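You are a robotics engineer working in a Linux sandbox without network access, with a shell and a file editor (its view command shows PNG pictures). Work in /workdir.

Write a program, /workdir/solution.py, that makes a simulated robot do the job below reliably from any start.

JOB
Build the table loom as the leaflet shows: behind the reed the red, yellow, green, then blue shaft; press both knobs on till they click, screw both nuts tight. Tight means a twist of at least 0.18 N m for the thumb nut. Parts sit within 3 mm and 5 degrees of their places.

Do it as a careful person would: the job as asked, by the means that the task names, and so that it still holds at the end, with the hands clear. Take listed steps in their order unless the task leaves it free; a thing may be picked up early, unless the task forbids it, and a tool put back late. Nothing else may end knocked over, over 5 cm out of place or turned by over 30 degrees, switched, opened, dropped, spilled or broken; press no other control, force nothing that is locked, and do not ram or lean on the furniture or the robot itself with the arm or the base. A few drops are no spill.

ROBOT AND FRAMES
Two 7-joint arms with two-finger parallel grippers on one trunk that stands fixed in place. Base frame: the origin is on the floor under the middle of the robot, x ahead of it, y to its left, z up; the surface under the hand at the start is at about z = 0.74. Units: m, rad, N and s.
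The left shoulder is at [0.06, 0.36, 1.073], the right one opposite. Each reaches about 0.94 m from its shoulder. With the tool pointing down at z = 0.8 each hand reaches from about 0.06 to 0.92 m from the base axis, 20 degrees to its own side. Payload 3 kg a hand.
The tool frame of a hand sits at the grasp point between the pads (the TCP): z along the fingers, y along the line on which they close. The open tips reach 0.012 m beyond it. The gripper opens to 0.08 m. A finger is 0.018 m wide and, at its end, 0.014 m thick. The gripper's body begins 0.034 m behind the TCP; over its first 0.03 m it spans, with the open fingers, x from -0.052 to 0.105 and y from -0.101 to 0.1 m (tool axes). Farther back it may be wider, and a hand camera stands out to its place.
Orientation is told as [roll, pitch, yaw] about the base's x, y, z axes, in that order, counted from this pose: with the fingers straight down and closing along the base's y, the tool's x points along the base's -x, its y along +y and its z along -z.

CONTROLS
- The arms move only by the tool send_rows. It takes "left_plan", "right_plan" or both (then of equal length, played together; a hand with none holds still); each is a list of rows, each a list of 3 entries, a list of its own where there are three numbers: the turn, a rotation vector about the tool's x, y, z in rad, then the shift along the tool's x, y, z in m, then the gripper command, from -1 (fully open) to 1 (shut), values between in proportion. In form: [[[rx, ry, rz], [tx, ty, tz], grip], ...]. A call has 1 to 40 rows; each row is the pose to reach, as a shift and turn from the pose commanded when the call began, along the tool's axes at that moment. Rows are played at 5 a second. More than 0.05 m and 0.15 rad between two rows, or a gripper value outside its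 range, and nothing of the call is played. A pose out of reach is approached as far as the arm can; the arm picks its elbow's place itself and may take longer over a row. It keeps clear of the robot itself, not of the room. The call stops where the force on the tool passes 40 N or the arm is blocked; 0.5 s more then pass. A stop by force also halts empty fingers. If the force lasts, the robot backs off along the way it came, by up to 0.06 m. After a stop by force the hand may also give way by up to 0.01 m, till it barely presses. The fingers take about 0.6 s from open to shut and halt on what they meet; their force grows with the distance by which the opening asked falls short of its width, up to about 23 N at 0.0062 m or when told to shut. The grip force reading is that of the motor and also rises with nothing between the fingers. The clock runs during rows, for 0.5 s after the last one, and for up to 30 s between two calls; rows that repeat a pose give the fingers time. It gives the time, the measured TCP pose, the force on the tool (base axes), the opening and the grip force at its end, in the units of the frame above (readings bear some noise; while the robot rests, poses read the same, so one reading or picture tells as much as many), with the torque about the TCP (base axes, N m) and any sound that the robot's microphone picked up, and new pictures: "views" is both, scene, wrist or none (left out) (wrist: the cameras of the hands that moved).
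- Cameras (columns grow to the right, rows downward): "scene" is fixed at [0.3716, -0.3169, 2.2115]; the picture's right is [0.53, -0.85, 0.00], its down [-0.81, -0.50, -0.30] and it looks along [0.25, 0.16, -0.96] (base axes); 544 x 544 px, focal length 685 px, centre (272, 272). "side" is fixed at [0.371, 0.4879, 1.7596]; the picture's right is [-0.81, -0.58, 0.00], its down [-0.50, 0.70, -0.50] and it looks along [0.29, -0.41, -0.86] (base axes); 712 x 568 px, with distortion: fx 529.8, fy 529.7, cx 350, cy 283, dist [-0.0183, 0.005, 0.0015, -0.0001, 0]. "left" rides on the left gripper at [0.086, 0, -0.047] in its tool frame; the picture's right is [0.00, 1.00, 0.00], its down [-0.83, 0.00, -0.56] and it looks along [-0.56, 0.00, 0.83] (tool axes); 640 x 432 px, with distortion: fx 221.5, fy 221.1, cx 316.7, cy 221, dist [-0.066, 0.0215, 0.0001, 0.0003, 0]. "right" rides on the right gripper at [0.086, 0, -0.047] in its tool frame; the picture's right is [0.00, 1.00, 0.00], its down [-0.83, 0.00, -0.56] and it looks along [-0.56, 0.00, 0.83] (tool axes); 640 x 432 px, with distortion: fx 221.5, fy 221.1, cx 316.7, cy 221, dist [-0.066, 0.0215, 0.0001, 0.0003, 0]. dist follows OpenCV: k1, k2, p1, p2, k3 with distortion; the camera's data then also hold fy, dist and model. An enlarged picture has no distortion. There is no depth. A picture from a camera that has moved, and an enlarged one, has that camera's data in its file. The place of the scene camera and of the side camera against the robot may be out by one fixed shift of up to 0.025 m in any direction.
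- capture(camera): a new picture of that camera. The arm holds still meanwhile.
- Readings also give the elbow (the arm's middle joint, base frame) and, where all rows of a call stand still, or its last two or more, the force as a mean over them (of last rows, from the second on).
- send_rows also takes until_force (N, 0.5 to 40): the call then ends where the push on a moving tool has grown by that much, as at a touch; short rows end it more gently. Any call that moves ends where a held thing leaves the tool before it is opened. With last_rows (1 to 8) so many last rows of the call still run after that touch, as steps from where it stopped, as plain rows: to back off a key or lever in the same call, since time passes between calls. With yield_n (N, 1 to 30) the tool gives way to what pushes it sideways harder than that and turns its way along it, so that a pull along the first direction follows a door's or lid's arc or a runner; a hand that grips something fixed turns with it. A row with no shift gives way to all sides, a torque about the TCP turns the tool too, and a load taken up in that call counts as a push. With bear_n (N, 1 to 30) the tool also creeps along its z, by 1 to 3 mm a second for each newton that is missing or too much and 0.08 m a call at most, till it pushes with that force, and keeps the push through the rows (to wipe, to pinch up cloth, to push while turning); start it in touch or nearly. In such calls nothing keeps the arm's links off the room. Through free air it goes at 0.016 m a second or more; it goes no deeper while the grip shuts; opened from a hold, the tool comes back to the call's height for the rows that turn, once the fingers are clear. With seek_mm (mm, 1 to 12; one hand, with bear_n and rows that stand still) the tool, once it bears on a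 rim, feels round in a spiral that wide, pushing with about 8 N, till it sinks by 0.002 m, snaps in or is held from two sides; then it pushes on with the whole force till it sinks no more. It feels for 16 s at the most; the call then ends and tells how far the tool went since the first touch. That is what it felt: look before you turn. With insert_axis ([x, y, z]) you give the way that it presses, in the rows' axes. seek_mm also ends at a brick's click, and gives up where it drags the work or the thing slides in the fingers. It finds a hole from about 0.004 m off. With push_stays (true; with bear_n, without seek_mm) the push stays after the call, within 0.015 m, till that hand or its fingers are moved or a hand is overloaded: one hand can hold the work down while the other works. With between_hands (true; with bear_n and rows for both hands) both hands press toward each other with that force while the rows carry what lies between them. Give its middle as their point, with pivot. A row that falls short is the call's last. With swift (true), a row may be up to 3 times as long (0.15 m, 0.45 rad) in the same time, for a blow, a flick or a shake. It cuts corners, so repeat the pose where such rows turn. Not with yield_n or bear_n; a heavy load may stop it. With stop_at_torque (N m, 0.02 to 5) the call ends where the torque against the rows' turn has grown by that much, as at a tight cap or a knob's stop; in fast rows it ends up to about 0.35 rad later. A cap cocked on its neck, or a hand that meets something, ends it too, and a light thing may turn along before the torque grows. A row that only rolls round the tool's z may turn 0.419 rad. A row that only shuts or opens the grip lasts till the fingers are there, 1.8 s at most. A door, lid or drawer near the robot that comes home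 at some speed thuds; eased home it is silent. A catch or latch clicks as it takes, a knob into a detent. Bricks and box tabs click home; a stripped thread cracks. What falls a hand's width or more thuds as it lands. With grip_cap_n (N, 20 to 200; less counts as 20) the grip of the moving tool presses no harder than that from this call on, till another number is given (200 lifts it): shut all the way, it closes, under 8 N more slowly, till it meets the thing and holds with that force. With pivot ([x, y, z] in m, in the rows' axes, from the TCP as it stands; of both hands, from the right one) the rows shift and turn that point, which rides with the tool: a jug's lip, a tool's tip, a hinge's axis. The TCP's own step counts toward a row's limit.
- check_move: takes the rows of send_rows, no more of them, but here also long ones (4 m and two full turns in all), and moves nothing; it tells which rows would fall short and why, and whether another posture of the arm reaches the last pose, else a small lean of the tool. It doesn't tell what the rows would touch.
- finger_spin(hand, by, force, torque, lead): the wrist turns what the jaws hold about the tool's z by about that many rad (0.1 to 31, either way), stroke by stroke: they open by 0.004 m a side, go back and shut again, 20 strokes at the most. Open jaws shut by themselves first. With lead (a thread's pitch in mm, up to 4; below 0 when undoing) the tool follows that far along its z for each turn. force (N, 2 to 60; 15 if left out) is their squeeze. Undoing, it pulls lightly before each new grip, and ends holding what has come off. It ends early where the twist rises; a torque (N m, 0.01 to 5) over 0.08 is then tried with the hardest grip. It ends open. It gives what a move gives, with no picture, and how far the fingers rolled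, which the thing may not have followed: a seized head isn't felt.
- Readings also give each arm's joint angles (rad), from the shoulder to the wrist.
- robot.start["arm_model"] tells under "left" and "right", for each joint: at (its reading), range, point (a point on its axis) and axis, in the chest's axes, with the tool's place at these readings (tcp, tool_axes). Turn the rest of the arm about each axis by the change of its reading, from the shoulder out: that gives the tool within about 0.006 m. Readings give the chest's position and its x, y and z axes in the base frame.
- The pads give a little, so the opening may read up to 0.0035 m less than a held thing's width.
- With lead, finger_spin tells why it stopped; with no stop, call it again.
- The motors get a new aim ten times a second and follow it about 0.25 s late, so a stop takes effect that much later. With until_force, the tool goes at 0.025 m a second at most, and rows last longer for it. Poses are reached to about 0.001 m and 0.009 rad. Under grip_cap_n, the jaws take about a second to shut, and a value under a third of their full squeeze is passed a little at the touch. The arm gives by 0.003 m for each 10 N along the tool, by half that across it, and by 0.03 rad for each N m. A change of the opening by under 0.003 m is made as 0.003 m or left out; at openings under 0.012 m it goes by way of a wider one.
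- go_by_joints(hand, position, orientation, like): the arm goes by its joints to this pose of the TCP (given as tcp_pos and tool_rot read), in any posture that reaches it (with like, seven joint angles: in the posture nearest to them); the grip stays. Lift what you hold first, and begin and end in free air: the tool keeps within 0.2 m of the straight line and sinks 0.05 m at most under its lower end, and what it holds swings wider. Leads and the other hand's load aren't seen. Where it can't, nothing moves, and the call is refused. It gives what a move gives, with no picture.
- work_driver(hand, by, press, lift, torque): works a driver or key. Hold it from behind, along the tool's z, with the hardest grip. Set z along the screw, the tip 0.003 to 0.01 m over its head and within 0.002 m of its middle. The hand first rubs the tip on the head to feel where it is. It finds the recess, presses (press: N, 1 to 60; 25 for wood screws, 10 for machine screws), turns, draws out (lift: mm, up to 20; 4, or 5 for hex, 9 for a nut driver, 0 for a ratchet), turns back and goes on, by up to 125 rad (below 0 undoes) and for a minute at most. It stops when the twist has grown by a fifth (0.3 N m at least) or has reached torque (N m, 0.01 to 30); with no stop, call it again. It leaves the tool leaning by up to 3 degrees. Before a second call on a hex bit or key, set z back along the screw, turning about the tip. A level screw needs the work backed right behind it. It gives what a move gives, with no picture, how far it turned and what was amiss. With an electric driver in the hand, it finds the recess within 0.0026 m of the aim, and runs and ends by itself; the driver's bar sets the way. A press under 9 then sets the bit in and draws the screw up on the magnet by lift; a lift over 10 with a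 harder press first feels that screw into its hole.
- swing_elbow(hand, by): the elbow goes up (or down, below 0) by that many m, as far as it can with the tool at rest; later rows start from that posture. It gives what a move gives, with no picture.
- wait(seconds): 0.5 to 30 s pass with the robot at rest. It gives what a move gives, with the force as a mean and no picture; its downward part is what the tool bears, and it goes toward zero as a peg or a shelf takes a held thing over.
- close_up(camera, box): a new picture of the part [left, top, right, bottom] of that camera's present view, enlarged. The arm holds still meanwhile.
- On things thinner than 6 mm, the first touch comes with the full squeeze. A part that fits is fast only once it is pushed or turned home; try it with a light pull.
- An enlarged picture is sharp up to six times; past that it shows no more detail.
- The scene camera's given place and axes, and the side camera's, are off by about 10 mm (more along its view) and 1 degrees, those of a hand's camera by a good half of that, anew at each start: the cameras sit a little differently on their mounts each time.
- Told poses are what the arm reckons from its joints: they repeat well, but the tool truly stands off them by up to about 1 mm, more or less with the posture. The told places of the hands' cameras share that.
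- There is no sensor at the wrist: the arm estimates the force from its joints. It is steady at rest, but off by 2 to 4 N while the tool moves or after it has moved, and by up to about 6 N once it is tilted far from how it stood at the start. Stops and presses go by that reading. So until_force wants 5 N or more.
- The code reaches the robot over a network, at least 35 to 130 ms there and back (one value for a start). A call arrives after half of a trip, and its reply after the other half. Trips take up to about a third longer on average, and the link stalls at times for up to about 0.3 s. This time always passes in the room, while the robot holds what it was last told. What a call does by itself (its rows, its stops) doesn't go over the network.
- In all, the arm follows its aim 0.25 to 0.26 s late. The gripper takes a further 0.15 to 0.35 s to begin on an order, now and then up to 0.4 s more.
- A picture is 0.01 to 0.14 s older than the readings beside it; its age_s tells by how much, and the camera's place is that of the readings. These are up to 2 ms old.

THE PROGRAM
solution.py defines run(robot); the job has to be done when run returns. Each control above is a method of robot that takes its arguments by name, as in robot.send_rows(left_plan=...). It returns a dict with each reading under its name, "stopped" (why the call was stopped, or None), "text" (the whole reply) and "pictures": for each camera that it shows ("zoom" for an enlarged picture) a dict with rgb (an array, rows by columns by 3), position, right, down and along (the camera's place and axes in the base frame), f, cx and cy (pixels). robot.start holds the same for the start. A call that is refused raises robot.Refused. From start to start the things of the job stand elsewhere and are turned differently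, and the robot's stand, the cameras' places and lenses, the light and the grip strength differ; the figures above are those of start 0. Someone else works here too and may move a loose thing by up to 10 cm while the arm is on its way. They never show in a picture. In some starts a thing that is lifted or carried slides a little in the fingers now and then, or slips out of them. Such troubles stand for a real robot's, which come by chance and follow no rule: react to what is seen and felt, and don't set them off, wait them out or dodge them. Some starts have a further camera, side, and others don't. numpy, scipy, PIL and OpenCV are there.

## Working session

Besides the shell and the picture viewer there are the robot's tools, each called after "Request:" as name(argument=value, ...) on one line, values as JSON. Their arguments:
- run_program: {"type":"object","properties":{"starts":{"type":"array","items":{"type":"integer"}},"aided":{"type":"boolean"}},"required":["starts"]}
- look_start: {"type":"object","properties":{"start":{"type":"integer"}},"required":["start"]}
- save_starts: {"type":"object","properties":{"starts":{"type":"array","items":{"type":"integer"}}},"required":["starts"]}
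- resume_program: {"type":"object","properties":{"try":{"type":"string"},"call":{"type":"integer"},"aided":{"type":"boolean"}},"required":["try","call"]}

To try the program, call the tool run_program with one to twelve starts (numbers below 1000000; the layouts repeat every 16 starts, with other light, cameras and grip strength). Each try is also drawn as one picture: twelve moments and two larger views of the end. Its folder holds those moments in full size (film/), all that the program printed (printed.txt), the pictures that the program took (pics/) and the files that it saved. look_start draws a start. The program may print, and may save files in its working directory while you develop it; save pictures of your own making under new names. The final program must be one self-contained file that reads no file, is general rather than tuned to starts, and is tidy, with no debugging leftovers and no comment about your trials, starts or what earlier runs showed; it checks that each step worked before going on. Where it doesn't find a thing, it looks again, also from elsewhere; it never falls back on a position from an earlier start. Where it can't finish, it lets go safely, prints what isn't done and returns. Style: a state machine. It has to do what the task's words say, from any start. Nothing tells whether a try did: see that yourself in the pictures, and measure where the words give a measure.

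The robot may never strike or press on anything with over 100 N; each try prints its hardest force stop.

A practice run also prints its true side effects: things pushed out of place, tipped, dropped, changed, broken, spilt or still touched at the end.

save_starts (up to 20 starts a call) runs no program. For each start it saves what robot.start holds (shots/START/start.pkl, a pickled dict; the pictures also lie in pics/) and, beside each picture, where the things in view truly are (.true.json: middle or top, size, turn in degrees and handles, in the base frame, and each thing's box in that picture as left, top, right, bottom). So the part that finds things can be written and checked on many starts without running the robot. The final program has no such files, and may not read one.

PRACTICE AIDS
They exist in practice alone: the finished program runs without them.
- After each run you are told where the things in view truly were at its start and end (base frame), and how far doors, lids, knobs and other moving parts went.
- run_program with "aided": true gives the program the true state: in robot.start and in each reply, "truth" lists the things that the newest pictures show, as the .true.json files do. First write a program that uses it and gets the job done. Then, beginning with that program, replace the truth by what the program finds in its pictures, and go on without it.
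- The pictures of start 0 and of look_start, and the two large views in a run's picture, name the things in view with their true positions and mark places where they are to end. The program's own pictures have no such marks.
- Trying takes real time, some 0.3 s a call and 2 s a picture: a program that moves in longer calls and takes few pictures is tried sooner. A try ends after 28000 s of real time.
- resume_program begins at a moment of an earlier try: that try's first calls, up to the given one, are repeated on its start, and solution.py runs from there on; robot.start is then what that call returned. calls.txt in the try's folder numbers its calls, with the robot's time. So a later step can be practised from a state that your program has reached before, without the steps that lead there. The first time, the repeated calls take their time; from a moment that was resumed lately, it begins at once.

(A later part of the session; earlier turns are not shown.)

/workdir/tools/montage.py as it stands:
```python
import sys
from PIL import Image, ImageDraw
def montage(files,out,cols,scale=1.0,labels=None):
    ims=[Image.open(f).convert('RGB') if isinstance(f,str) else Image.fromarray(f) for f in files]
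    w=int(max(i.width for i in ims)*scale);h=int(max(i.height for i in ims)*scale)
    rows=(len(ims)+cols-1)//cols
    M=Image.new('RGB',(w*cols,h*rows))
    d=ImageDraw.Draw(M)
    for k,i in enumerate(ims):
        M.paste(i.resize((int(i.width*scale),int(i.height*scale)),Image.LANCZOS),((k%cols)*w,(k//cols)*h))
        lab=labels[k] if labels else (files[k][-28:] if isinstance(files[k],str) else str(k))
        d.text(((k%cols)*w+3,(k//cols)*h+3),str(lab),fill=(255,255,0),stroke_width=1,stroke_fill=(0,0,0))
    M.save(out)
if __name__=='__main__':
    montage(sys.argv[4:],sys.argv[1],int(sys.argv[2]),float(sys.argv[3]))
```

```bash
cd /workdir; cat src/50_bench.py src/40_arm.py; cat dev/r1.py dev/r3.py
```

```text
# ---------------------------------------------------------------- the loom and the bench

FRAME = ("side", "beam", "post", "top")


class Seat:
    """A place in the loom, in mm in the base's frame, for a kind of part.

    depth is the way from the first possible touch to the place; hosts name the seats that carry it.
    """

    def __init__(self, name, kind, at, depth, hosts=(), yaw=0, pitch=0, drop=0):
        self.name, self.kind, self.hosts = name, kind, hosts
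        self.pose = upright(*np.array(at) * MM, yaw * DEG) @ turn(y=pitch * DEG)
        self.depth, self.drop = depth * MM, drop * MM
        self.part = None


def leaflet():
    """The steps of the leaflet in their order; the seats within one step may be filled in any order."""
    ends = (("left", -1), ("right", 1))
    sides, posts = ("left side", "right side"), ("left post", "right post")
    rollers = (("cloth", -92), ("warp", 92))
    return [
        [Seat(end + " side", "side", (113 * s, 0, 10), 16, yaw=90) for end, s in ends],
        [Seat(use + " roller", use + " roller", (0, y, 79), 36, sides) for use, y in rollers],
        [Seat(use + " knob", "knob", (123, y, 79), 19, (use + " roller",), pitch=90) for use, y in rollers],
        [Seat(end + " beam", "beam", (0, y, 94), 10, sides) for end, y in (("front", -132), ("back", 132))],
        [Seat(end + " post", "post", (87 * s, 14, 10), 16, yaw=90 * s) for end, s in ends],
        *[[Seat(paint + " shaft", paint + " shaft", (0, 24 * k - 22, 62), 114, posts)] for k, paint in enumerate(SHAFT_ORDER)],
        [Seat("castle top", "castle top", (0, 14, 176), 28, posts)],
        [Seat(end + " nut", "nut", (91 * s, 14, 192), 12, (end + " post",), drop=6) for end, s in ends],
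        [Seat("reed", "reed", (0, -58, 10), 16, drop=10.5)],
        [Seat("reed cap", "reed cap", (0, -58, 135), 10, ("reed",))],
    ]


class Part:
    """One part of the loom, loose or in its seat."""

    def __init__(self, name, pose):
        self.name, self.kind, self.pose = name, KINDS[name], pose
        self.shape, self.grasp = self.kind.shape, GRASPS[self.kind.form]
        self.seat, self.place = None, None


class Bench:
    """What is known of the table and of the things on it."""

    def __init__(self, bounds, base):
        self.bounds = bounds
        (front, right), (_, left) = bounds / MM
        self.table = Shape([block((front - 8, 2000), (right, left), (TABLE_Z / MM - 100, TABLE_Z / MM))]), np.eye(4)
        self.base = Part("base", base)
        self.base.place = np.eye(4)
        self.parts, self.stands = [self.base], []
        self.free = np.zeros([len(np.arange(low, high, GRAIN)) for low, high in bounds.T], bool)

    def named(self, name):
        return [part for part in self.parts if part.name == name]

    def hosts(self, seat):
        return [part for part in self.parts if part.seat and part.seat.name in seat.hosts]

    def actual(self, seat, place):
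        """Where a place in the base's frame is to be found, as the hosts of its seat stand."""
        moved = [inverse(self.base.pose) @ host.pose @ inverse(host.place) for host in self.hosts(seat)]
        if len(moved) == 2:
            mouth = apply(place, seat.depth * UP)
            touch = np.array([(host.place[0, 3], *mouth[1:]) for host in self.hosts(seat)])
            off = np.array([apply(change, point) for change, point in zip(moved, touch)]) - touch
            yaw = (off[1, 1] - off[0, 1]) / (touch[1, 0] - touch[0, 0])
            moved = [shift(*mouth + off.mean(0)) @ turn(z=yaw) @ shift(*-mouth)]
        return self.base.pose @ (moved or [np.eye(4)])[0] @ place

    def frame(self):
        """The base with the fitted parts that have next to no play in it."""
        return [self.base] + [part for part in self.parts if part.seat and part.kind.form in FRAME]

    def whole(self):
        return Group([(part.shape, part.place) for part in self.frame()])

    def unfitted(self):
        return self.solids(self.base, *(part for part in self.parts if part.seat))

    def loose(self, name):
        return [part for part in self.named(name) if not part.seat]

    def lacking(self):
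        return [name for name, kind in KINDS.items() if len(self.named(name)) < kind.count]

    def solids(self, *but):
        return [(part.shape, part.pose) for part in self.parts if part not in but] + self.stands

    def room(self, *but):
        return Room(self.solids(*but) + [self.table])

    def add(self, name, pose):
        part = Part(name, pose)
        self.parts.append(part)
        stand = STANDS.get(part.kind.form)
        if stand and all(apart(pose, known)[0] > 0.02 for _, known in self.stands):
            self.stands.append((stand, pose))
        return part

    def workplace(self):
        """Where the base has yet to go: square at the table's front, beside the stands. None once it is there."""
        yaw = np.sign(yaw_of(self.base.pose)) * np.pi / 2
        beside = max(apply(pose, shape.corners)[:, 1].max() for shape, pose in self.stands)
        goal = upright(self.bounds[0, 0] + 0.095, beside + 0.19, TABLE_Z, yaw)
        distance, angle = apart(self.base.pose, goal)
        return None if any(part.seat for part in self.parts) or (distance < 0.018 and angle < 3 * DEG) else goal

    def foreseen(self, steps, part):
        """The bench as it will be when the turn of a part has come, and the seats that are open to it."""
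        later, goal = copy.copy(self), self.workplace()
        later.parts = [known if known is part else copy.copy(known) for known in self.parts]
        later.base = later.parts[0]
        later.base.pose = self.base.pose if goal is None else goal
        for step in steps:
            seats = [seat for seat in step if seat.kind == part.name]
            if seats:
                return later, seats
            for seat in step:
                for other in later.loose(seat.kind)[:1]:
                    other.pose, other.seat = later.base.pose @ seat.pose, seat

    def move_base(self, pose):
        """The base is found at pose, and with it all that is fitted."""
        change = pose @ inverse(self.base.pose)
        for part in self.parts:
            if part.seat or part is self.base:
                part.pose = change @ part.pose

    def cells(self, solids, margin=0.0):
        """The cells of the table's map that lie under solids, or under the hull of each group of them."""
        covered = np.zeros(self.free.shape, np.uint8)
        for group in solids:
            hull = cv2.convexHull(np.vstack([footprint(shape, pose, self.bounds[0]) for shape, pose in group]))
            cv2.fillConvexPoly(covered, hull, 1)
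            cv2.polylines(covered, [hull], True, 1, 1 + 2 * int(margin / GRAIN))
        return covered > 0


# ---------------------------------------------------------------- the arms

FINGERS_DOWN = np.diag([-1.0, 1.0, -1.0, 1.0])
FULL_OPEN = 0.08
SHUT = 0.0
WRIST_BACK, WRIST_ASIDE, WRIST_REACH, WRIST_FOLDED = 0.207, 0.088, 0.715, 0.225
UPPER_ARM, FOREARM = 0.327, 0.393
FINGER = [(18, 13.5, (-6, 12)), (19, 17, (-11, -6)), (20, 21, (-18, -11)), (22, 26, (-34, -18))]
HAND_BODY = [
    block(40, 202, (-107, -34)), block((-52, 0), 36, (-85, -45)), block((72, 112), 30, (-86, -49)),
    block((0, 90), 20, (-110, -70)), block(96, 96, (-170, -107)), block(130, 130, (-270, -150))]


class Setback(Exception):
    """A step did not work out; the state machine may try it again."""


def finger_boxes(opening):
    gap = opening / 2 / MM
    return [block(wide, (s * gap, s * (gap + thick)), span) for s in (-1, 1) for wide, thick, span in FINGER]


def hand_boxes(opening):
    return np.array(finger_boxes(opening) + HAND_BODY)


def tool_at(point, yaw=0.0, tilt=0.0):
    """Fingers down, turned by yaw; a positive tilt leans them towards the camera's side."""
    return upright(*point, yaw) @ FINGERS_DOWN @ turn(y=tilt)


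class Arm:
    """One arm with its gripper and camera."""

    def __init__(self, robot, name):
        self.robot, self.name = robot, name
        self.sign = 1 if name == "left" else -1
        start = robot.start
        self.shoulder = np.array(start["chest position"]) + start["arm_model"][name]["point"][1]
        self.told = ""
        self.read(start)
        self.aim = self.pose
        self.opening = FULL_OPEN
        picture = start["pictures"][name]
        self.frame = np.array(picture["rgb"].shape[1::-1], float)
        self.optics = picture["f"], np.array([picture["cx"], picture["cy"]]), picture.get("dist", (0, 0))
        self.lens = inverse(self.pose) @ View(picture).told
        self.mount, self.white = np.eye(4), np.zeros(3)
        self.home = tool_at((0.36, 0.5 * self.sign, 1.1))
        self.load, self.held, self.other = None, None, None
        self.shunned, self.watching = [], False

    def read(self, reply):
        name = self.name
        self.pose = shift(*reply[name + "_tcp_pos"])
        self.pose[:3, :3] = Rotation.from_euler("xyz", reply[name + "_tool_rot"]).as_matrix()
        self.pose = self.pose @ FINGERS_DOWN
        self.force = np.array(reply[name + "_ft_force"])
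        self.torque = np.array(reply[name + "_wrist_torque"])
        self.width, self.joints = reply[name + "_gripper_width"], reply[name + "_joint angles"]
        self.told += reply["text"]
        return reply

    @property
    def point(self):
        return self.pose[:3, 3]

    @property
    def bereft(self):
        """Whether the fingers have lost their load."""
        return bool(self.load) and self.width < 0.5 * self.load.grasp.width

    def slack(self, pose):
        """How far a tool pose lies inside the arm's reach."""
        span = pose[:3, 3] - WRIST_BACK * pose[:3, 2] - self.shoulder
        along = span @ pose[:3, 2]
        return WRIST_REACH - np.hypot(np.sqrt(span @ span - along ** 2) - WRIST_ASIDE, along)

    def limb(self, pose):
        """Boxes round the wrist and the forearm, with the elbow up, and the pose of their frame."""
        x, y, _ = apply(inverse(pose), self.shoulder)
        frame = pose @ turn(z=np.arctan2(y, x))
        wrist = np.array([WRIST_ASIDE, 0, -WRIST_BACK])
        span = self.shoulder - apply(frame, wrist)
        length, ahead = np.linalg.norm(span), unit(span)
        along = min(FOREARM, (length ** 2 + FOREARM ** 2 - UPPER_ARM ** 2) / (2 * length))
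        to_elbow = along * ahead + np.sqrt(FOREARM ** 2 - along ** 2) * unit(UP - ahead * ahead[2])
        middles = wrist + np.outer([0, 0.25, 0.5], to_elbow @ frame[:3, :3])
        return middles[:, None] + block(100, 150, 100), frame

    def bulk(self, pose):
        """The hand at a pose, with wrist and forearm, as placed solids."""
        boxes, frame = self.limb(pose)
        return [(Solid(hand_boxes(self.width)), pose), (Solid(boxes), frame)]

    def drawn_in(self, pose, spare=0.0):
        """The first pose, on the way from this one to the shoulder, that is in reach with so much to spare."""
        inward = unit((self.shoulder - pose[:3, 3]) * (1 - UP))
        for _ in range(8):
            pose = shift(*inward * max(0.0, spare - self.slack(pose))) @ pose
        return pose

    def winding(self, pose):
        """How far the last joint stands from the middle of its range, and the yaw unwound to suit."""
        span = pose[:3, 3] - WRIST_BACK * pose[:3, 2] - self.shoulder
        middle = np.arctan2(span[1], span[0]) - self.sign * 45 * DEG
        wound = wrap(np.arctan2(-pose[0, 1] - pose[1, 0], pose[1, 1] - pose[0, 0]) - middle)
        return wound, middle + wound

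    def between(self, a, b, step=0.04, swing=0.13):
        """Poses on the straight way from a to b, which yaw the way round that the wrist allows."""
        yaws = [self.winding(pose)[1] for pose in (a, b)]
        if apart(a, b)[1] < 30 * DEG:
            yaws[1] = yaws[0] + wrap(yaws[1] - yaws[0])
        leans = [turn(z=-yaw) @ pose for yaw, pose in zip(yaws, (a, b))]
        angle = np.hypot(yaws[1] - yaws[0], apart(*leans)[1])
        count = max(1, int(np.ceil(max(apart(a, b)[0] / step, angle / swing))))
        poses = []
        for share in np.arange(1, count + 1) / count:
            pose = turn(z=yaws[0] + share * (yaws[1] - yaws[0])) @ blend(*leans, share)
            pose[:3, 3] = a[:3, 3] + share * (b[:3, 3] - a[:3, 3])
            poses.append(pose)
        return poses

    def through(self, start, goals, **pace):
        return [pose for a, b in zip([start] + list(goals), goals) for pose in self.between(a, b, **pace)]

    def plan(self, poses):
        steps = [untwist(inverse(self.aim) @ pose) for pose in poses]
        grip = float(np.clip(1 - 2 * self.opening / FULL_OPEN, -1, 1))
        return {self.name + "_plan": [[s[3:].tolist(), s[:3].tolist(), grip] for s in steps]}

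    def play(self, poses, **options):
        """Sends poses as rows, counted from the last aim. Returns why the arm stopped, or None."""
        while poses:
            count = 1
            while count < min(40, len(poses)) and apart(self.aim, poses[count])[1] < 2.7:
                count += 1
            reply = self.read(self.robot.send_rows(**self.plan(poses[:count]), **options))
            self.other.read(reply)
            self.aim, poses = self.pose if reply["stopped"] else poses[count - 1], poses[count:]
            if self.bereft:
                raise Setback(f"the {self.load.name} has slipped out of the fingers")
            if "limit" in (reply["stopped"] or ""):
                raise Setback(f"the {self.name} hand has run into something")
            if reply["stopped"]:
                return reply["stopped"]
        return None

    def go(self, *goals, step=0.04, **options):
        """Moves through free air, taking out the error that the last move left."""
        self.aim, goal = self.pose, goals[-1]
        way = [self.drawn_in(pose) for pose in self.through(self.pose, goals, step=step)[:-1]]
        stopped = self.play(self.through(self.pose, way + [goal, goal], step=0.049, swing=0.145), **options)
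        if not stopped and 0.002 < apart(self.pose, goal)[0] < 0.03:
            self.aim = self.pose
            stopped = self.play(self.through(self.pose, [goal, goal]), **options)
        return stopped

    def centre(self, point, goal):
        """Shifts the tool until a point that rides with it lies on the z axis of goal, as nearly as the arm steps."""
        for _ in range(4):
            off = apply(inverse(goal) @ self.pose, point)[:2]
            if np.abs(off).max() < 0.0005:
                return
            self.play([shift(*goal[:3, :2] @ (-off * (np.abs(off) > 0.0003))) @ self.aim])

    def close_in(self, goal, force=10):
        """Goes the last way to a pose slowly. Returns why it stopped short, or None."""
        return self.play(self.between(self.aim, goal, step=0.005) + [goal], until_force=force)

    def jaws(self, opening, **options):
        self.opening = opening
        self.play([self.aim] * 2, **options)

    def spin(self, angle, pitch, torque):
        """Turns what lies between the fingers. Returns how far they rolled and whether the twist stopped them."""
        reply = self.read(self.robot.finger_spin(hand=self.name, by=angle, lead=pitch / MM, torque=torque))
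        self.aim, self.opening = self.pose, self.width
        return reply["fingers rolled"], "twist" in (reply["stopped"] or "")

    def unwind(self):
        """Goes home by the joints, into the posture that the arm had at the start."""
        angles = Rotation.from_matrix((self.home @ FINGERS_DOWN)[:3, :3]).as_euler("xyz")
        self.read(self.robot.go_by_joints(hand=self.name, position=self.home[:3, 3].tolist(), orientation=angles.tolist(),
                                          like=self.robot.start[self.name + "_joint angles"]))
        self.aim = self.pose

    def look(self, points, most=5.0):
        """An enlarged picture that holds the points as far as the camera sees them."""
        focal, centre, bend = self.optics
        seen = apply(inverse(self.pose @ self.lens @ self.mount), np.asarray(points))
        rays = np.clip(seen[:, :2] / np.maximum(seen[:, 2:], 0.01), -1.6, 1.6)
        square = np.sum(rays ** 2, 1, keepdims=True)
        pixels = rays * (1 + bend[0] * square + bend[1] * square ** 2) * focal + centre
        low, high = np.clip([pixels.min(0) - 8, pixels.max(0) + 8], 0, self.frame)
        half = self.frame / 2 * np.clip(np.max((high - low) / self.frame), 1 / most, 1)
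        middle = np.clip((low + high) / 2, half, self.frame - half)
        reply = self.robot.close_up(camera=self.name, box=np.r_[middle - half, middle + half].tolist())
        view = View(reply["pictures"]["zoom"], self.mount)
        self.pose, view.white = view.told @ inverse(self.lens), self.white
        view.own = [(Solid(finger_boxes(self.width) + HAND_BODY[:1]), self.pose)] + self.other.bulk(self.other.pose)
        view.load = [(arm.load.shape, arm.pose @ arm.held) for arm in (self, self.other) if arm.load]
        return view


"""offline rescue planning on the recorded drops: r1.py case..."""
import sys,os;sys.path.insert(0,'/workdir/tools');sys.path.insert(0,'/workdir/dev')
import off
from off import *
import d3
class R: start=pickle.load(open('/workdir/shots/0/start.pkl','rb'))
class PP: calls=0
off.P=PP
arms=[Arm(R,h) for h in HANDS];arms[0].other,arms[1].other=arms[::-1]
def desc(m):
    g=m.grip
    return '%s%.1f %s at %s z %s open %.0f'%(m.arm.name[0].upper(),m.cost,'drawn' if m.way else 'carried',g[:3,3]*1e3,np.round(g[:3,2]*10),m.opening*1e3)
def found(f):
    fn='/workdir/tmp/rf_%s.pkl'%f.replace(':','_')
    if not os.path.exists(fn):
        part,views,bench=d3.case(f);os.chdir('/workdir/tmp')
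        part.pose,m=trace(views,bench,part,.25)
        open(fn,'wb').write(dumps((part,bench)))
    part,bench=loads(open(fn,'rb').read(),None)
    for p in bench.parts: p.grasp=GRASPS[p.kind.form]
    if bench.table[0].bounds[0,0]>bench.bounds[0,0]-.007: bench.table=Bench(bench.bounds,bench.base.pose).table
    return part,bench
def picture(bench,name,extra=()):
    S=700;img=np.full((int(.75*S),int(1.5*S),3),255,np.uint8)
    px=lambda p:np.c_[(bench.bounds[1,1]+.03-p[:,1])*S,(1.15-p[:,0])*S].astype(np.int32)
    fr=cv2.resize((~bench.free).astype(np.uint8),None,fx=GRAIN*S,fy=GRAIN*S,interpolation=cv2.INTER_NEAREST)[::-1,::-1]
    x0,y0=px(bench.bounds[1:])[0];y0=max(y0,0);h,w=min(fr.shape[0],img.shape[0]-y0),min(fr.shape[1],img.shape[1]-x0)
    img[y0:y0+h,x0:x0+w][fr[:h,:w]>0]=(200,200,255)
    cv2.rectangle(img,tuple(map(int,px(bench.bounds[:1])[0])),tuple(map(int,px(bench.bounds[1:])[0])),(0,0,0))
    for (s,p),c in [(x,(90,90,90)) for x in bench.solids()]+list(extra):
        cv2.polylines(img,[cv2.convexHull(px(apply(p,s.corners)))],True,c)
    Image.fromarray(img).save('/workdir/tmp/%s.png'%name)
def rescue(part,bench,name):
    bench.free[:int(.4/GRAIN)]=True
    print('  ',part.name,d3.told(part.shape,part.pose),'bounds',np.round(bench.bounds*1e3).tolist());extra=[((part.shape,part.pose),(255,0,0))]
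    for k in range(8):
        t=time.time();m=rescuing_move(arms,bench);t=time.time()-t
        if not m:
            c,o,w=cheapest(holds(arms,part),taker(bench,part,part.pose))
            print('   none %.0fs; take cost %.1f'%(t,c),o and (o[1].name,round(w[1]/DEG),round(w[2]*1e3)));break
        m.part.pose=m.goal
        if tilt_of(m.goal)>.2: m.part.pose=laid_flat(bench,m.part,m.goal)
        extra.append(((m.part.shape,m.goal),(0,160,0)))
        print('   %.0fs'%t,type(m).__name__,m.part.name,desc(m) if isinstance(m,Move) else '','->',d3.told(m.part.shape,m.goal))
    picture(bench,name,extra)
if __name__=='__main__':
    for f in sys.argv[1:]:
        print(f);rescue(*found(f),'r_'+f.replace(':','_'))
"""synthetic topples in real benches: r3.py RUN CK[,CK..]"""
import sys;sys.path.insert(0,'/workdir/dev')
from r1 import *
def toppled(part,bench,sign,slide):
    """falls about its lower edge until it touches something"""
    p0=part.pose
    if part.grasp.thin: p0=raised(p0,.015)
    p0=p0@shift(y=sign*slide)
    hinge=shift(y=sign*part.shape.bounds[1,1]);room=bench.room(part);last=p0
    for a in np.arange(2,112,1.)*DEG:
        p=p0@hinge@turn(x=-sign*a)@inverse(hinge)
        if room.gap(Shape([part.shape.bounds]).filled,raised(p,.0012),.001)<0: break
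        last=p
    return plainly(part.kind,last)
for n in sys.argv[2].split(','):
  for sign in (1,-1):
    b=ck(sys.argv[1],int(n));bench=b.bench;part=b.move.part
    for p in bench.parts: p.grasp=GRASPS[p.kind.form]
    bench.table=Bench(bench.bounds,bench.base.pose).table
    part.pose=toppled(part,bench,sign,.004)
    rescue(part,bench,'s_%s_%d'%(n,sign))
```

```bash
cd /workdir; cat tools/build.py dev/wrap.py tools/lint.py dev/p2.py dev/l1.py tools/ed.py tools/off.py
```

```text
"""build.py [final] | [dev] [resume=RUNDIR:N] [stop=STATE[:count]] [x=dev/file.py] [state=NAME] [pics]"""
import sys,glob,base64,pickle,os
os.chdir('/workdir')
src=''.join(open(f).read() for f in sorted(glob.glob('src/*.py')))
args=dict((a.split('=',1)+[''])[:2] for a in sys.argv[1:])
if 'final' in args:
    import re;src=re.sub(r'(?m)^ *note\(.*\n','',src)
    open('solution.py','w').write(src.rstrip()+'\n');sys.exit()
conf=dict(stop=args.get('stop'),state=args.get('state'),quiet='loud' not in args,blob=None)
if 'resume' in args:
    d,n=args['resume'].split(':');d=glob.glob(f'runs/{d}*')[0]
    f=glob.glob(f'{d}/ck_{int(n):03d}_*.pkl')[0];conf['blob']=base64.b64encode(open(f,'rb').read()).decode()
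    print('resume',os.path.basename(d),os.path.basename(f))
src+='\n\nCONF=%r\n'%conf+open('dev/wrap.py').read()
if 'x' in args: src+='\n'+open(args['x']).read()
open('solution.py','w').write(src)
import pickle,base64,io,sys,time,traceback,types
from PIL import Image
np.set_printoptions(precision=1,suppress=True,linewidth=200)
class Proxy:
    def __init__(s,robot): s.r=robot;s.calls=0;s.start=robot.start;s.Refused=robot.Refused;s.t=0;s.last=None
    def __getattr__(s,n):
        f=getattr(s.r,n)
        def g(**k):
            s.calls+=1;r=f(**k);s.t=r.get('t',s.t);s.last=r
            if n!='check_move':
                odd=[l for l in r['text'].split(chr(10)) if l and not l.startswith(('t:','left','right','chest','zoom','stopped'))]
                odd=[l for l in odd if not l.startswith(('fingers rolled','strokes','stops so far'))]
                if r.get('stopped') and 'as much as was asked' not in r['stopped']: odd.append(r['stopped'])
                if odd and n!='close_up': print('   TEXT',n,odd)
            return r
        return g
class Pk(pickle.Pickler):
    def persistent_id(s,o):
        if isinstance(o,Proxy): return 'robot'
        if isinstance(o,type) and o.__name__ in globals() and globals()[o.__name__] is o and o.__module__==Builder.__module__: return 'c:'+o.__name__
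        if isinstance(o,Kind): return 'k:'+[n for n in KINDS if KINDS[n] is o][0]
        if isinstance(o,Grasp):
            for d in ('GRASPS','LYING'):
                for n,v in globals()[d].items():
                    if v is o: return 's:%s:%s'%(d,n)
        if isinstance(o,Shape):
            for d in ('SHAPES','STANDS'):
                for n,v in globals()[d].items():
                    if v is o: return 's:%s:%s'%(d,n)
class Un(pickle.Unpickler):
    def persistent_load(s,p):
        if p=='robot': return s.robot
        p=p.split(':')
        return globals()[p[1]] if p[0]=='c' else KINDS[p[1]] if p[0]=='k' else globals()[p[1]][p[2]]
def dumps(o):
    import zlib;b=io.BytesIO();Pk(b).dump(o);return zlib.compress(b.getvalue())
def loads(b,robot):
    import zlib;u=Un(io.BytesIO(zlib.decompress(b)));u.robot=robot;return u.load()
def six(p): return untwist(p)*1e3
def overlay(views,solids,name):
    tiles=[]
    for v in views:
        img=np.ascontiguousarray(v.rgb.astype(np.uint8))
        for k,(shape,pose) in enumerate(solids):
            if v.load and v.load[0][0] is shape and apart(v.load[0][1],pose)[0]<.005: v=copy.copy(v);v.load=[]
            S=Sight(v,shape,pose,0.002,solids[:k]+solids[k+1:]);L=inverse(v.pose)@pose
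            if not S.count: continue
            S.choose(L,0.0003)
            for p,o in zip(v.pixel(apply(L,S.points)),S.agreement(L)): cv2.circle(img,tuple(int(round(a*16)) for a in p),10,(0,255,0) if o else (255,0,0),-1,shift=4)
        tiles.append(cv2.resize(img,(640,432)) if img.shape[:2]!=(432,640) else img)
    while len(tiles)>3 and len(tiles)%3: tiles.append(tiles[0]*0)
    Image.fromarray(np.vstack([np.hstack(tiles[k:k+3]) for k in range(0,len(tiles),3)])).save('ov_%s.jpg'%name,quality=90)
def note(tag,*a):
    a=list(a);out=[]
    if len(a)>=2 and isinstance(a[-2],list) and a[-2] and isinstance(a[-2][0],View):
        overlay(a[-2],a[-1],'%03d_%s'%(P.calls,tag));a=a[:-2]
    for x in a:
        if isinstance(x,np.ndarray) and x.shape==(4,4): x=six(x)
        out.append('%.2f'%x if isinstance(x,float) else str(x))
    print('  ',tag,*out)
class Stop(BaseException): pass
_print=print
def print(*a,**k):
    with open('log.txt','a') as f: _print(*a,file=f)
    if not CONF.get('quiet') or not str(a[0]).startswith(('  ','[')): _print(*a)
def run(robot):
    global P
    P=Proxy(robot);T0=time.time();n=0;state='survey'
    if CONF['blob']:
        b,state,n,P.calls=loads(base64.b64decode(CONF['blob']),P);state=CONF['state'] or state
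        for p in (b.bench.parts if b.bench else []):
            if not hasattr(p.__dict__.get('grasp'),'overshoot'): p.grasp=GRASPS[p.kind.form]
        if b.move and not hasattr(b.move,'way'): b.move.way=None
        fresh={s.name:s for step in leaflet() for s in step}
        for step in b.steps:
            for s in step:
                for k,v in fresh[s.name].__dict__.items():
                    if k!='part' and (k in('pose','depth','drop') or not hasattr(s,k)): setattr(s,k,v)
    else: b=Builder(P)
    seen={};count=[n];stop=(CONF['stop'] or '').split(':')
    def hook(name):
        f=getattr(Builder,name)
        def g(self):
            seen[name]=seen.get(name,0)+1;count[0]+=1
            open('ck_%03d_%s_call%d.pkl'%(count[0],name,P.calls),'wb').write(dumps((self,name,count[0]-1,P.calls)))
            if name==stop[0] and seen[name]>=int((stop+['1'])[1]): print('STOP at',count[0],name,'call',P.calls);raise Stop
            m=self.move
            print('[%d] %s c%d t%.0f'%(count[0],name,P.calls,P.t),(m.seat.name if m.seat else 'park '+m.part.name)+' '+m.arm.name[0] if m and name=='sight' else '')
            return f(self)
        setattr(Builder,name,g)
    for name in 'survey search choose sight take draw carry park aim insert screw tighten brace align press release check recheck inspect recover give_up'.split():
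        if not hasattr(Builder,name): setattr(Builder,name,lambda s:'done')
        hook(name)
    try: b.run(state)
    except Stop: pass
    open('log_end.txt','w').write('real %.0f cpu %.0f'%(time.time()-T0,time.process_time()))
"""undefined names and attributes that are never set, in the final build"""
import ast,sys,builtins,re,glob
src=''.join(open(f).read() for f in sorted(glob.glob('/workdir/src/*.py')))
src=re.sub(r'(?m)^ *note\(.*\n','',src)
t=ast.parse(src)
stored=set(dir(builtins));loaded={};attr_set=set();attr_use={}
for n in ast.walk(t):
    if isinstance(n,ast.Name):
        (stored.add(n.id) if not isinstance(n.ctx,ast.Load) else loaded.setdefault(n.id,n.lineno))
    elif isinstance(n,(ast.FunctionDef,ast.ClassDef)): stored.add(n.name);attr_set.add(n.name)
    elif isinstance(n,ast.arg): stored.add(n.arg)
    elif isinstance(n,ast.alias): stored.add((n.asname or n.name))
    elif isinstance(n,ast.ExceptHandler) and n.name: stored.add(n.name)
    elif isinstance(n,ast.Attribute):
        (attr_set.add(n.attr) if not isinstance(n.ctx,ast.Load) else attr_use.setdefault(n.attr,n.lineno))
print('undefined',{k:v for k,v in loaded.items() if k not in stored})
import numpy as np,cv2,itertools,copy
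from scipy.spatial.transform import Rotation
known=set(sum([dir(x) for x in (np,np.ndarray,np.linalg,cv2,itertools,copy,Rotation,str,list,dict,slice)],[]))
print('attrs unknown',{k:v for k,v in attr_use.items() if k not in attr_set and k not in known})
strings={n.value for n in ast.walk(t) if isinstance(n,ast.Constant) and isinstance(n.value,str)}
print('unused',[k for k in sorted((stored|attr_set)-set(dir(builtins))) if k not in loaded and k not in attr_use and k not in strings])
for f in ast.walk(t):
    if isinstance(f,ast.FunctionDef):
        st={n.id for n in ast.walk(f) if isinstance(n,ast.Name) and not isinstance(n.ctx,ast.Load)}|{a.arg for a in f.args.args}
        ld={n.id for n in ast.walk(f) if isinstance(n,ast.Name) and isinstance(n.ctx,ast.Load)}
        u=st-ld-{'_','self'}
        if u: print('unused local',f.name,u)
print('long',[i+1 for i,l in enumerate(src.split('\n')) if len(l)>125], 'lines',src.count('\n'))
"""offline full plan over layouts: p2.py [jolt] idx..."""
import sys;sys.path.insert(0,'tools')
from dv import *
exec(source(60))
import time
class R: start=pickle.load(open('shots/0/start.pkl','rb'))
arms=[Arm(R,h) for h in HANDS]
def bench_of(s):
    tb,found=pickle.load(open(f'tmp/found{s}.pkl','rb'));b=Bench(tb,found[0][2])
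    for n,m,p in found[1:]: b.add(n,p)
    b.free[:]=True
    return b
def desc(m):
    g=m.grip;t=np.arctan2(g[2,0],-g[2,2])/DEG
    return '%s%.1f(t%.0f o%.0f h%.0f%s)'%(m.arm.name[0].upper(),m.cost,t,g[0,3]*1e3,g[2,3]*1e3,' l%.0f'%(m.lean/DEG) if m.lean else '')
for k in sys.argv[1:]:
    s=SETS[int(k)];t0=time.time();b=bench_of(s);steps=leaflet();line=[]
    for n in range(45):
        op=[[x for x in st if not x.part] for st in steps if not all(x.part for x in st)]
        if not op: break
        t=time.time()
        m=clearing_move(arms,b,op) or drawing_move(arms,b) or fitting_move(arms,b,op[0])
        t=time.time()-t;tt=' %.0fs'%t if t>5 else ''
        if not m: line.append('FAIL '+op[0][0].name);break
        m.part.pose=m.goal
        if m.seat:
            m.part.seat,m.seat.part,m.part.place=m.seat,m.part,m.place
            if m.cost>3 or tt: line.append(m.seat.name.replace(' shaft','').replace(' roller','R').replace(' ','')[:9]+':'+desc(m)+tt)
        else: line.append(('PARK' if m.part is not b.base else '')+m.part.name.split()[-1]+':'+desc(m)+('@%.2f,%.2f'%tuple(m.goal[:2,3]))+tt)
    print(k,'%.0fs n%d'%(time.time()-t0,n),' '.join(line),flush=True)
"""compact story of runs: l1.py runs..."""
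import sys,re,glob
for run in sys.argv[1:]:
  for d in sorted(glob.glob('/workdir/runs/'+run+'*')):
    print('==',d[-13:]);line='';st=''
    for l in open(d+'/log.txt'):
        m=re.match(r'\[(\d+)\] (\w+) c(\d+) t(\d+) ?(.*)',l)
        if m:
            st=m[2]
            if st=='sight': print(line[:420]);line='[%s c%s] %s:'%(m[1],m[3],m[5])
            elif st in('insert','press'): line+=' '+st[0].upper()
            elif st in('aim','align','recheck','search','recover'): line+=' '+st[:3]
        elif l.startswith('   held'):
            w=l.replace('[',' ').replace(']',' ').split()
            if len(w)>=8:
                v=list(map(float,w[1:8]))
                if abs(v[1])>1.2 or abs(v[3])>1.5 or abs(v[4])>12 or abs(v[5])>20 or v[0]<.6: line+=' (%.2f x%.1f z%.1f r%.0f p%.0f)'%(v[0],v[1],v[3],v[4],v[5])
        elif l.startswith('Setback'): line+=' !'+l[9:].strip()
    print(line[:420])
def sub(path, old, new, count=1):
    path='/workdir/src/'+path if '/' not in path else path
    s=open(path).read()
    assert s.count(old)>=1, (path, old)
    open(path,'w').write(s.replace(old,new,count))
def cut(path, a, b, new):
    """replace from marker a up to (not including) marker b"""
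    path='/workdir/src/'+path if '/' not in path else path
    s=open(path).read()
    i=s.index(a); j=s.index(b,i+1) if b else len(s)
    open(path,'w').write(s[:i]+new+s[j:])
"""from off import *: the program's names plus wrap helpers, offline"""
import sys;sys.path.insert(0,'/workdir/tools')
from dv import source,montage,survey,truth,SETS
CONF=dict(blob=None,stop=None,state=None)
exec(source()+open('/workdir/dev/wrap.py').read())
import glob
def ck(run,n): return loads(open(glob.glob(f'/workdir/runs/{run}*/ck_{n:03d}_*')[0],'rb').read(),None)[0]
import builtins
print=builtins.print
```

```bash
cd /workdir; export OMP_NUM_THREADS=1; python tools/lint.py; ls tmp/rf_*; cat dev/d3.py | head -40; cat dev/r4.py
```

```text
undefined {}
attrs unknown {'close_up': 976, 'integers': 1214, 'default_rng': 1273, 'send_rows': 1905, 'finger_spin': 955, 'go_by_joints': 962, 'choice': 1143, 'permutation': 1153, 'uniform': 1217, 'Refused': 2526, 'normal': 1150, 'exponential': 1221}
unused ['_']
long [1013, 1216, 1720, 1730, 1731] lines 2533
tmp/rf_041_04.pkl
tmp/rf_041_07.pkl
tmp/rf_041_08.pkl
tmp/rf_041_11.pkl
tmp/rf_041_16.pkl
tmp/rf_043_start1006_833.pkl
tmp/rf_046_start1011_498.pkl
tmp/rf_046_start1012_1264.pkl
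tmp/rf_046_start1013_789.pkl
import sys,os;sys.path.insert(0,'/workdir/tools')
from off import *
CASES='046_start1013:789 046_start1012:1264 046_start1011:498 041:04 041:08 041:11 041:16 041:07 041:00 041:02 041:03 041:05 041:12 041:13 041:14 041:18 043_start1006:307 043_start1006:833 044_start1009:176 044_start1009:1855 044_start1009:2245 045_start1010:573 046_start1010:828 046_start1011:065 046_start1012:371'.split()
def case(f):
    name,idx,last,views,bench,T=loads(open(glob.glob('/workdir/runs/'+f.split(':')[0]+'*/drop_%s.pkl'%f.split(':')[1])[0],'rb').read(),None)
    for v in views:
        if not hasattr(v,'own') or not isinstance(v.own,list): v.own=[]
        v.load=[]
    bench.table=(Shape([bench.table[0].bounds]),np.eye(4))
    part=bench.parts[idx];part.pose=last
    if T:
        for x in (T['things'] if isinstance(T,dict) else T):
            if name.split()[-1] in x['name'] and (name.split()[0] in x['name'] or 'shaft' not in name): print('   truth',x['name'],x['centre'],x['yaw'],x['tilt'])
    return part,views,bench
def told(shape,p): return '%s yaw %4.0f up %s'%(' '.join('%.3f'%x for x in apply(p,shape.middle)),yaw_of(p)/DEG,' '.join('%5.2f'%x for x in p[2,:3]))
import off;off.print=print
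if __name__=='__main__':
  a=sys.argv[1:]
  for f in CASES[int(a[0])::2] if a in(['0'],['1']) else a:
    print(f);part,views,bench=case(f);t=time.time()
    p,m=trace(views,bench,part,0.25)
    print('  ',part.name,'%.0fs'%(time.time()-t),'%.2f'%m,told(part.shape,p))
    os.chdir('/workdir/tmp');overlay(views,[(part.shape,p)],'t_'+f.replace(':','_'))
import sys;sys.path.insert(0,'/workdir/dev')
from r1 import *
src=open('/workdir/dev/r3.py').read();exec(src[src.index('def toppled'):src.index('for n in')])
b=ck(sys.argv[1],int(sys.argv[2]));bench=b.bench;part=b.move.part
for p in bench.parts: p.grasp=GRASPS[p.kind.form]
bench.table=Bench(bench.bounds,bench.base.pose).table
part.pose=toppled(part,bench,int(sys.argv[3]),.004);part.grasp=LYING[part.kind.form]
print(d3.told(part.shape,part.pose))
tk=ways_to_take(arms,bench,part)
for c,a,g,w in tk[:14]: print('%.1f'%c,a.name,g[:3,3]*1e3,g[:3,2]*10,'open %.0f'%(w[2]*1e3))
print(len(tk));picture(bench,'m',[((part.shape,part.pose),(255,0,0))])
```

```bash
cd /workdir; export OMP_NUM_THREADS=1; python dev/l1.py 046_start1012 046_start1011 046_start1013| cut -c1-330
```

```text
== 046_start1012

[3 c49] park nut r:
[8 c61] park base r: sea
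[13 c77] park base r: sea
[18 c95] right side l: aim (0.74 x-1.9 z0.1 r-1 p-0) I aim I (0.95 x3.5 z0.1 r-0 p-39) I (0.93 x3.1 z-0.5 r-0 p-46) I
[30 c177] left side l: aim I aim I
[40 c241] cloth roller r: aim I
[48 c284] warp roller r: aim I
[56 c325] warp knob r: ali P
[64 c359] cloth knob r: !the knob is not where it was rec sea
[69 c377] cloth knob r: ali P
[77 c409] back beam r: aim I aim I
[87 c469] front beam l: aim !the right hand did not get to its place: out of reach rec aim (0.71 x1.4 z-0.4 r0 p-15) (0.84 x-2.6 z-0.6 r0 p8) I
[98 c519] left post r: aim I
[106 c561] right post r: aim I aim I (0.94 x-1.9 z-0.4 r0 p11) I (0.93 x-3.6 z-0.7 r0 p20) I (0.90 x-2.9 z-0.9 r0 p20) I (0.95 x-2.1 z-0.2 r-0 p11) aim I
[121 c672] red shaft r: aim I
[129 c711] yellow shaft r: aim I
[137 c750] green shaft r: aim (0.91 x-0.2 z2.1 r-5 p1) I (0.94 x5.6 z0.5 r-1 p-1)
[145 c788] blue shaft r: aim (0.94 x0.0 z-0.2 r-13 p1) I (0.76 x3.6 z0.4 r-0 p-5)
[153 c828] castle top l: aim (0.68 x1.7 z1.0 r-0 p17) (0.88 x-1.8 z-1.8 r0 p-18) I
[161 c867] right nut r: aim (0.93 x1.3 z-1.5 r0 p-0) I
[173 c901] left nut l: aim I aim I I I
[189 c962] reed r: aim (0.69 x-0.8 z-0.7 r35 p4) (0.54 x-0.0 z0.1 r0 p-0) I aim (0.79 x0.3 z-0.1 r17 p-2) (0.51 x-0.0 z0.2 r-0 p1) I (0.75 x1.9 z-0.4 r0 p-18) I I I (0.76 x2.1 z-0.5 r0 p-13) aim (0.75 x-1.7 z1.3 r19 p16) (0.60 x1.3 z-1.3 r0 p-12) I (0.69 x0.5 z3.0 r-0 p-0) I I I aim (0.80 x-0.1 z-0.1 r15 p0) (0.53 x0.0 z0.0 r-0 
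[221 c1250] reed r: !the reed is not where it was rec sea
[226 c1293] reed r: !the reed is not where it was rec sea !no reed is in sight rec sea
== 046_start1011

[3 c49] park nut l: !the nut is not between the fingers rec sea
[9 c75] park nut r:
[14 c89] park base r: sea
[19 c105] park base r: sea
[24 c121] right side l: aim I aim I
[34 c183] left side l: aim I aim I
[44 c250] cloth roller r: aim I
[52 c288] warp roller r: aim I
[60 c327] warp knob r: ali P
[68 c360] park knob l:
[73 c374] cloth knob r: ali P
[81 c408] back beam l: aim I aim I (0.82 x-0.7 z-0.7 r0 p34) I I
[93 c479] front beam l: !the beam has slipped out of the fingers rec sea
[100 c504] front beam l: !the beam is not where it was rec sea
[105 c524] park beam l: !the beam is not where it was rec sea
[110 c545] front beam l: !the beam is not where it was rec sea
[115 c566] front beam l: !the beam is not where it was rec sea
[120 c587] front beam l: !the beam is not where it was rec sea
[125 c608] front beam l: !the beam is not between the fingers rec sea
[131 c633] front beam l: !the beam is not where it was rec sea
[136 c653] front beam l: !the beam is not where it was
== 046_start1013

[3 c48] park base l: sea
[8 c68] park base r: sea
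[13 c86] right side l: aim I (0.91 x-2.6 z0.2 r0 p26) aim I
[23 c150] left side l: aim I
[31 c188] warp roller r: aim I
[39 c227] cloth roller r: aim I
[47 c267] warp knob r: ali P
[55 c299] cloth knob r: ali P
[63 c329] back beam l: aim I
[71 c371] front beam l: aim !the right hand did not get to its place: out of reach rec aim (0.78 x1.5 z-1.3 r0 p-1) I
[82 c417] left post r: aim I
[90 c460] right post r: aim I
[98 c501] red shaft r: aim I (0.75 x5.9 z-0.4 r-1 p-8)
[106 c543] yellow shaft r: aim I (0.76 x2.0 z0.2 r-0 p-6)
[114 c584] green shaft r: aim I (0.85 x1.7 z0.5 r-0 p-4)
[122 c624] blue shaft r: aim I (0.66 x-1.6 z0.6 r-0 p-1)
[130 c663] castle top l: aim (0.86 x-0.1 z-3.2 r-0 p-2) I
[138 c703] right nut l: aim (0.91 x0.5 z-2.0 r0 p0) I
[150 c736] left nut l: aim (0.92 x1.0 z-1.6 r-0 p0) I
[161 c769] reed r: !the reed has slipped out of the fingers rec sea !no reed is in sight rec sea
```

```bash
cd /workdir; export OMP_NUM_THREADS=1; (timeout 500 python dev/r1.py 041:04 041:07 041:08 041:11 041:16 043_start1006:833 046_start1011:498 > tmp/o1.txt 2>&1 &) ; timeout 500 python dev/r3.py 046_start1010 104,65,73,94 > tmp/o2.txt 2>&1; cat tmp/o1.txt tmp/o2.txt
```

```text
   red shaft 0.817 -0.439 0.810 yaw   90 up -0.00 -0.33  0.95 bounds [[516.0, -832.0], [996.0, 548.0]]
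   none 0s; take cost 1.4 ('right', 4, 26)
   red shaft 0.860 -0.439 0.810 yaw   90 up -0.00  0.33  0.95 bounds [[516.0, -832.0], [996.0, 548.0]]
   1s Move red shaft R6.4 drawn at [-76.8  15.8  76.1] z [ 0. -7. -7.] open 32 -> 0.860 -0.239 0.810 yaw   90 up -0.00  0.33  0.95
   none 1s; take cost inf None
   beam 0.776 0.123 0.753 yaw    1 up -0.00 -0.82  0.57 bounds [[516.0, -832.0], [996.0, 548.0]]
   4s Move castle top L2.4 carried at [ 0.  0. 17.] z [  0.   0. -10.] open 51 -> 0.760 0.308 0.748 yaw    0 up  0.00  0.00  1.00
   none 1s; take cost inf None
   beam 0.777 0.080 0.747 yaw    1 up  0.00  1.00  0.00 bounds [[516.0, -832.0], [996.0, 548.0]]
   3s Move beam L6.4 carried at [-75.   8.  13.] z [  0. -10.  -0.] open 38 -> 0.540 0.268 0.753 yaw   30 up  0.00  0.00  1.00
   none 0s; take cost 0.5 ('left', 0, 34)
   beam 0.792 0.058 0.747 yaw    6 up  0.00 -1.00  0.00 bounds [[516.0, -832.0], [996.0, 548.0]]
   1s Move beam L12.1 carried at [ 76.8 -10.9  13. ] z [ 5.  9. -0.] open 44 -> 0.530 0.418 0.753 yaw -120 up  0.00  0.00  1.00
   none 0s; take cost 0.5 ('left', 0, 34)
   beam 0.798 0.009 0.747 yaw    6 up  0.00  1.00  0.00 bounds [[516.0, -832.0], [996.0, 548.0]]
   none 0s; take cost inf None
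   post 0.863 -0.542 0.837 yaw   12 up -0.00 -0.21  0.98 bounds [[516.0, -832.0], [996.0, 548.0]]
   none 0s; take cost 1.4 ('right', 0, 40)
   post 0.890 -0.675 0.750 yaw   12 up  0.00  1.00  0.00 bounds [[516.0, -832.0], [996.0, 548.0]]
   none 0s; take cost inf None
```

```bash
cd /workdir; sleep 20; cat tmp/o1.txt
```

```text
041:04
   cloth roller 0.589 -0.363 0.767 yaw  -90 up -0.07 -0.00  1.00 bounds [[516.0, -736.0], [996.0, 648.0]]
   none 0s; take cost 0.1 ('right', 0, 49)
041:07
   blue shaft 0.802 -0.341 0.796 yaw  -90 up -0.00 -0.10  1.00 bounds [[516.0, -736.0], [996.0, 648.0]]
   none 0s; take cost 1.8 ('right', -4, 15)
041:08
   red shaft 0.838 -0.339 0.791 yaw   91 up -0.01 -0.79  0.62 bounds [[516.0, -736.0], [996.0, 648.0]]
   7s Move post R3.2 carried at [-28.   0. 157.] z [  2.   0. -10.] open 40 -> 0.719 -0.556 0.837 yaw   45 up  0.00  0.00  1.00
   1s Move reed R10.6 carried at [-18.   0. 139.] z [  0.   0. -10.] open 34 -> 0.772 -0.676 0.807 yaw    0 up  0.00  0.00  1.00
   1s Move yellow shaft R1.7 carried at [-12.   0. 101.] z [  0.   0. -10.] open 24 -> 0.591 -0.586 0.792 yaw  -45 up  0.00  0.00  1.00
   none 0s; take cost 1.2 ('right', 4, 26)
041:11
   post 0.719 -0.710 0.749 yaw  -46 up -0.00  1.00 -0.00 bounds [[516.0, -736.0], [996.0, 648.0]]
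   1s Move post R0.6 drawn at [  0.   5. 183.] z [  0. -10.  -0.] open 24 -> 0.650 -0.638 0.749 yaw  -86 up -0.00  1.00 -0.00
   2s Move post R0.7 drawn at [  0.   5. 183.] z [  0. -10.  -0.] open 24 -> 0.612 -0.605 0.751 yaw -166 up  0.00  1.00  0.00
   none 6s; take cost inf None
041:16
   reed cap 0.788 0.216 0.750 yaw   -6 up  0.00 -1.00  0.02 bounds [[516.0, -736.0], [996.0, 648.0]]
   3s Move beam L3.1 carried at [ 0.  0. 19.] z [  2.   0. -10.] open 23 -> 0.806 0.404 0.753 yaw    0 up  0.00  0.00  1.00
   none 1s; take cost inf None
043_start1006:833
   reed 0.905 -0.339 0.760 yaw  -90 up -0.00 -1.00  0.01 bounds [[516.0, -724.0], [996.0, 636.0]]
   1s Move reed R8.4 drawn at [ 79.4 -15.9  84.3] z [0. 9. 5.] open 32 -> 0.805 -0.339 0.760 yaw  -50 up -0.00 -1.00  0.01
   0s Move reed R3.8 carried at [-12. -13. 127.] z [ 0. 10. -0.] open 26 -> 0.586 -0.624 0.807 yaw -150 up  0.00  0.00  1.00
   none 0s; take cost 0.4 ('right', 0, 26)
046_start1011:498
   beam 0.754 0.092 0.747 yaw   -1 up -0.00 -1.00  0.03 bounds [[516.0, -800.0], [996.0, 612.0]]
   1s Move beam L8.6 carried at [65.6 -9.9 13. ] z [ 3. 10. -0.] open 33 -> 0.530 0.500 0.753 yaw -135 up  0.00  0.00  1.00
   none 0s; take cost 0.4 ('left', 0, 34)
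```

```bash
cd /workdir; export OMP_NUM_THREADS=1; python tools/montage.py tmp/m.png 2 0.75 tmp/s_73_-1.png tmp/s_65_1.png tmp/r_041_16.png tmp/r_041_11.png tmp/s_94_-1.png tmp/s_104_-1.png; for a in "73 -1" "65 1" "94 -1"; do python dev/r4.py 046_start1010 $a | head -8; done
```

```text
0.798 0.009 0.747 yaw    6 up  0.00  1.00  0.00
0
0.776 0.123 0.753 yaw    1 up -0.00 -0.82  0.57
0
0.890 -0.675 0.750 yaw   12 up  0.00  1.00  0.00
0
```

View /workdir/tmp/m.png

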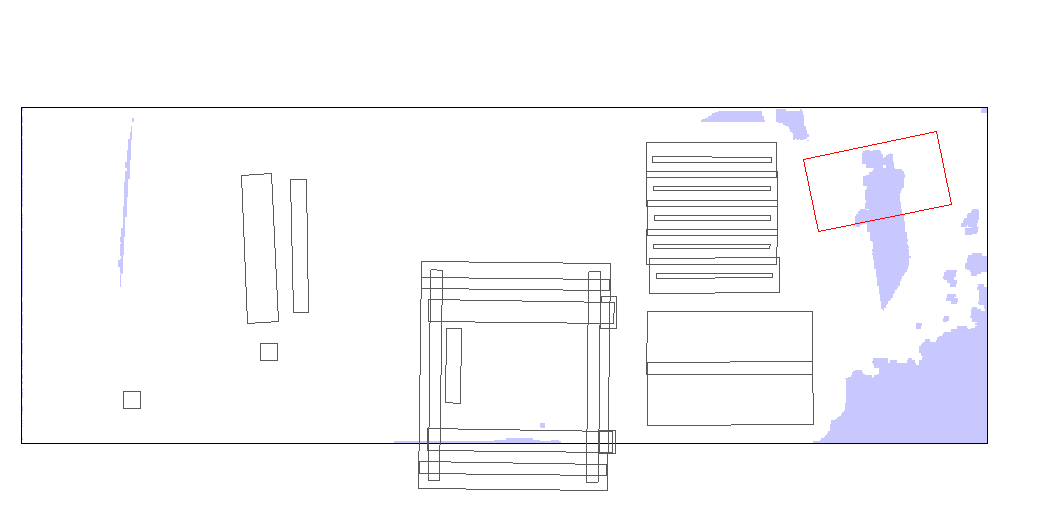

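```bash
cd /workdir; export OMP_NUM_THREADS=1; python tools/montage.py tmp/m2.png 2 0.75 tmp/s_73_-1.png tmp/s_65_1.png tmp/r_041_16.png tmp/r_041_11.png tmp/r_041_08.png tmp/s_104_-1.png; cat src/25_parts.py
```

```text
# ---------------------------------------------------------------- the parts of the loom
# Each part has its origin under its middle, its length along x and its thickness along y.
# The base has x to the weaver's right and y to the back.

def pair(make):
    return [make(-1), make(1)]


def about(middle, width):
    return middle - width / 2, middle + width / 2


SHAPES = {
    "base": Shape(
        [block(270, 324, (0, 26))],
        pair(lambda s: block(about(113 * s, 16.8), 300.8, (10, 26)))
        + pair(lambda s: block(about(87 * s, 22.8), about(14, 106.8), (10, 26)))
        + [block(170.8, about(-58, 8.8), (10, 26))],
        patches=[block(90.4, about(-143, 26.4), (26, 26))]),
    "side": Shape(
        [block(300, 16, (0, 100))],
        pair(lambda s: block(about(92 * s, 11.2), 16, (64, 100)))
        + pair(lambda s: block(about(132 * s, 17), 16, (90, 100)))),
    "beam": Shape([block(268, 16, (0, 26))], pair(lambda s: block(about(113 * s, 17), 16, (0, 6)))),
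    "post": Shape(
        [block(106, 22, (0, 166))],
        [block(about(x, 7), (3.5, 11), (52, 166)) for x in (-36, -12, 12, 36)],
        [rod(2, (166, 194), 6, (0, -4, 0))]),
    "top": Shape([block(212, 44, (0, 16))], holes=pair(lambda s: rod(2, (0, 16), 7, (91 * s, 0, 0)))),
    "cap": Shape([block(190, 22, (0, 24))], [block(170.8, 8.8, (0, 10))]),
    "shaft": Shape([block(166, 6, (0, 105))], [block(141, 6, (11, 90))]),
    "reed": Shape([block(170, 8, (0, 135))], [block(147.5, 8, (70, 119))]),
    "roller": Shape(rods=[rod(0, (-123, 141.5), 10), rod(0, (-103, 103), 26), rod(0, (-70, 70), 31)]),
    "knob": Shape(rods=[rod(2, (0, 8), 21.5), rod(2, (8.3, 20), 33), rod(2, (20, 22.2), 28)], plain=True),
    "nut": Shape(rods=[rod(2, (0, 6.6), 13.6), rod(2, (6.6, 14.5), 24.5), rod(2, (14.5, 16), 23.3)],
                 holes=[rod(2, (0, 16), 6.45)]),
}
# The fixed stand under a part as it is delivered, and the coloured piece of a part.
RACK = Shape([block(186, 50, (-5, 15))], [block(171, 9, (0, 15))])
CRADLE = Shape(pair(lambda s: block(about(112.5 * s, 12), 74, (-21, 7)))
               + pair(lambda s: block(213, about(37 * s, 16), (-21, -13))))
STANDS = {"shaft": RACK, "reed": RACK, "roller": CRADLE}
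STUB = Shape(rods=[rod(2, (-2, 18.5), 10)])
MARKS = {"shaft": Shape([block(166, 6, (90, 105))], plain=True),
         "roller": Shape(rods=[rod(0, (-70, 70), 31)], plain=True)}
```

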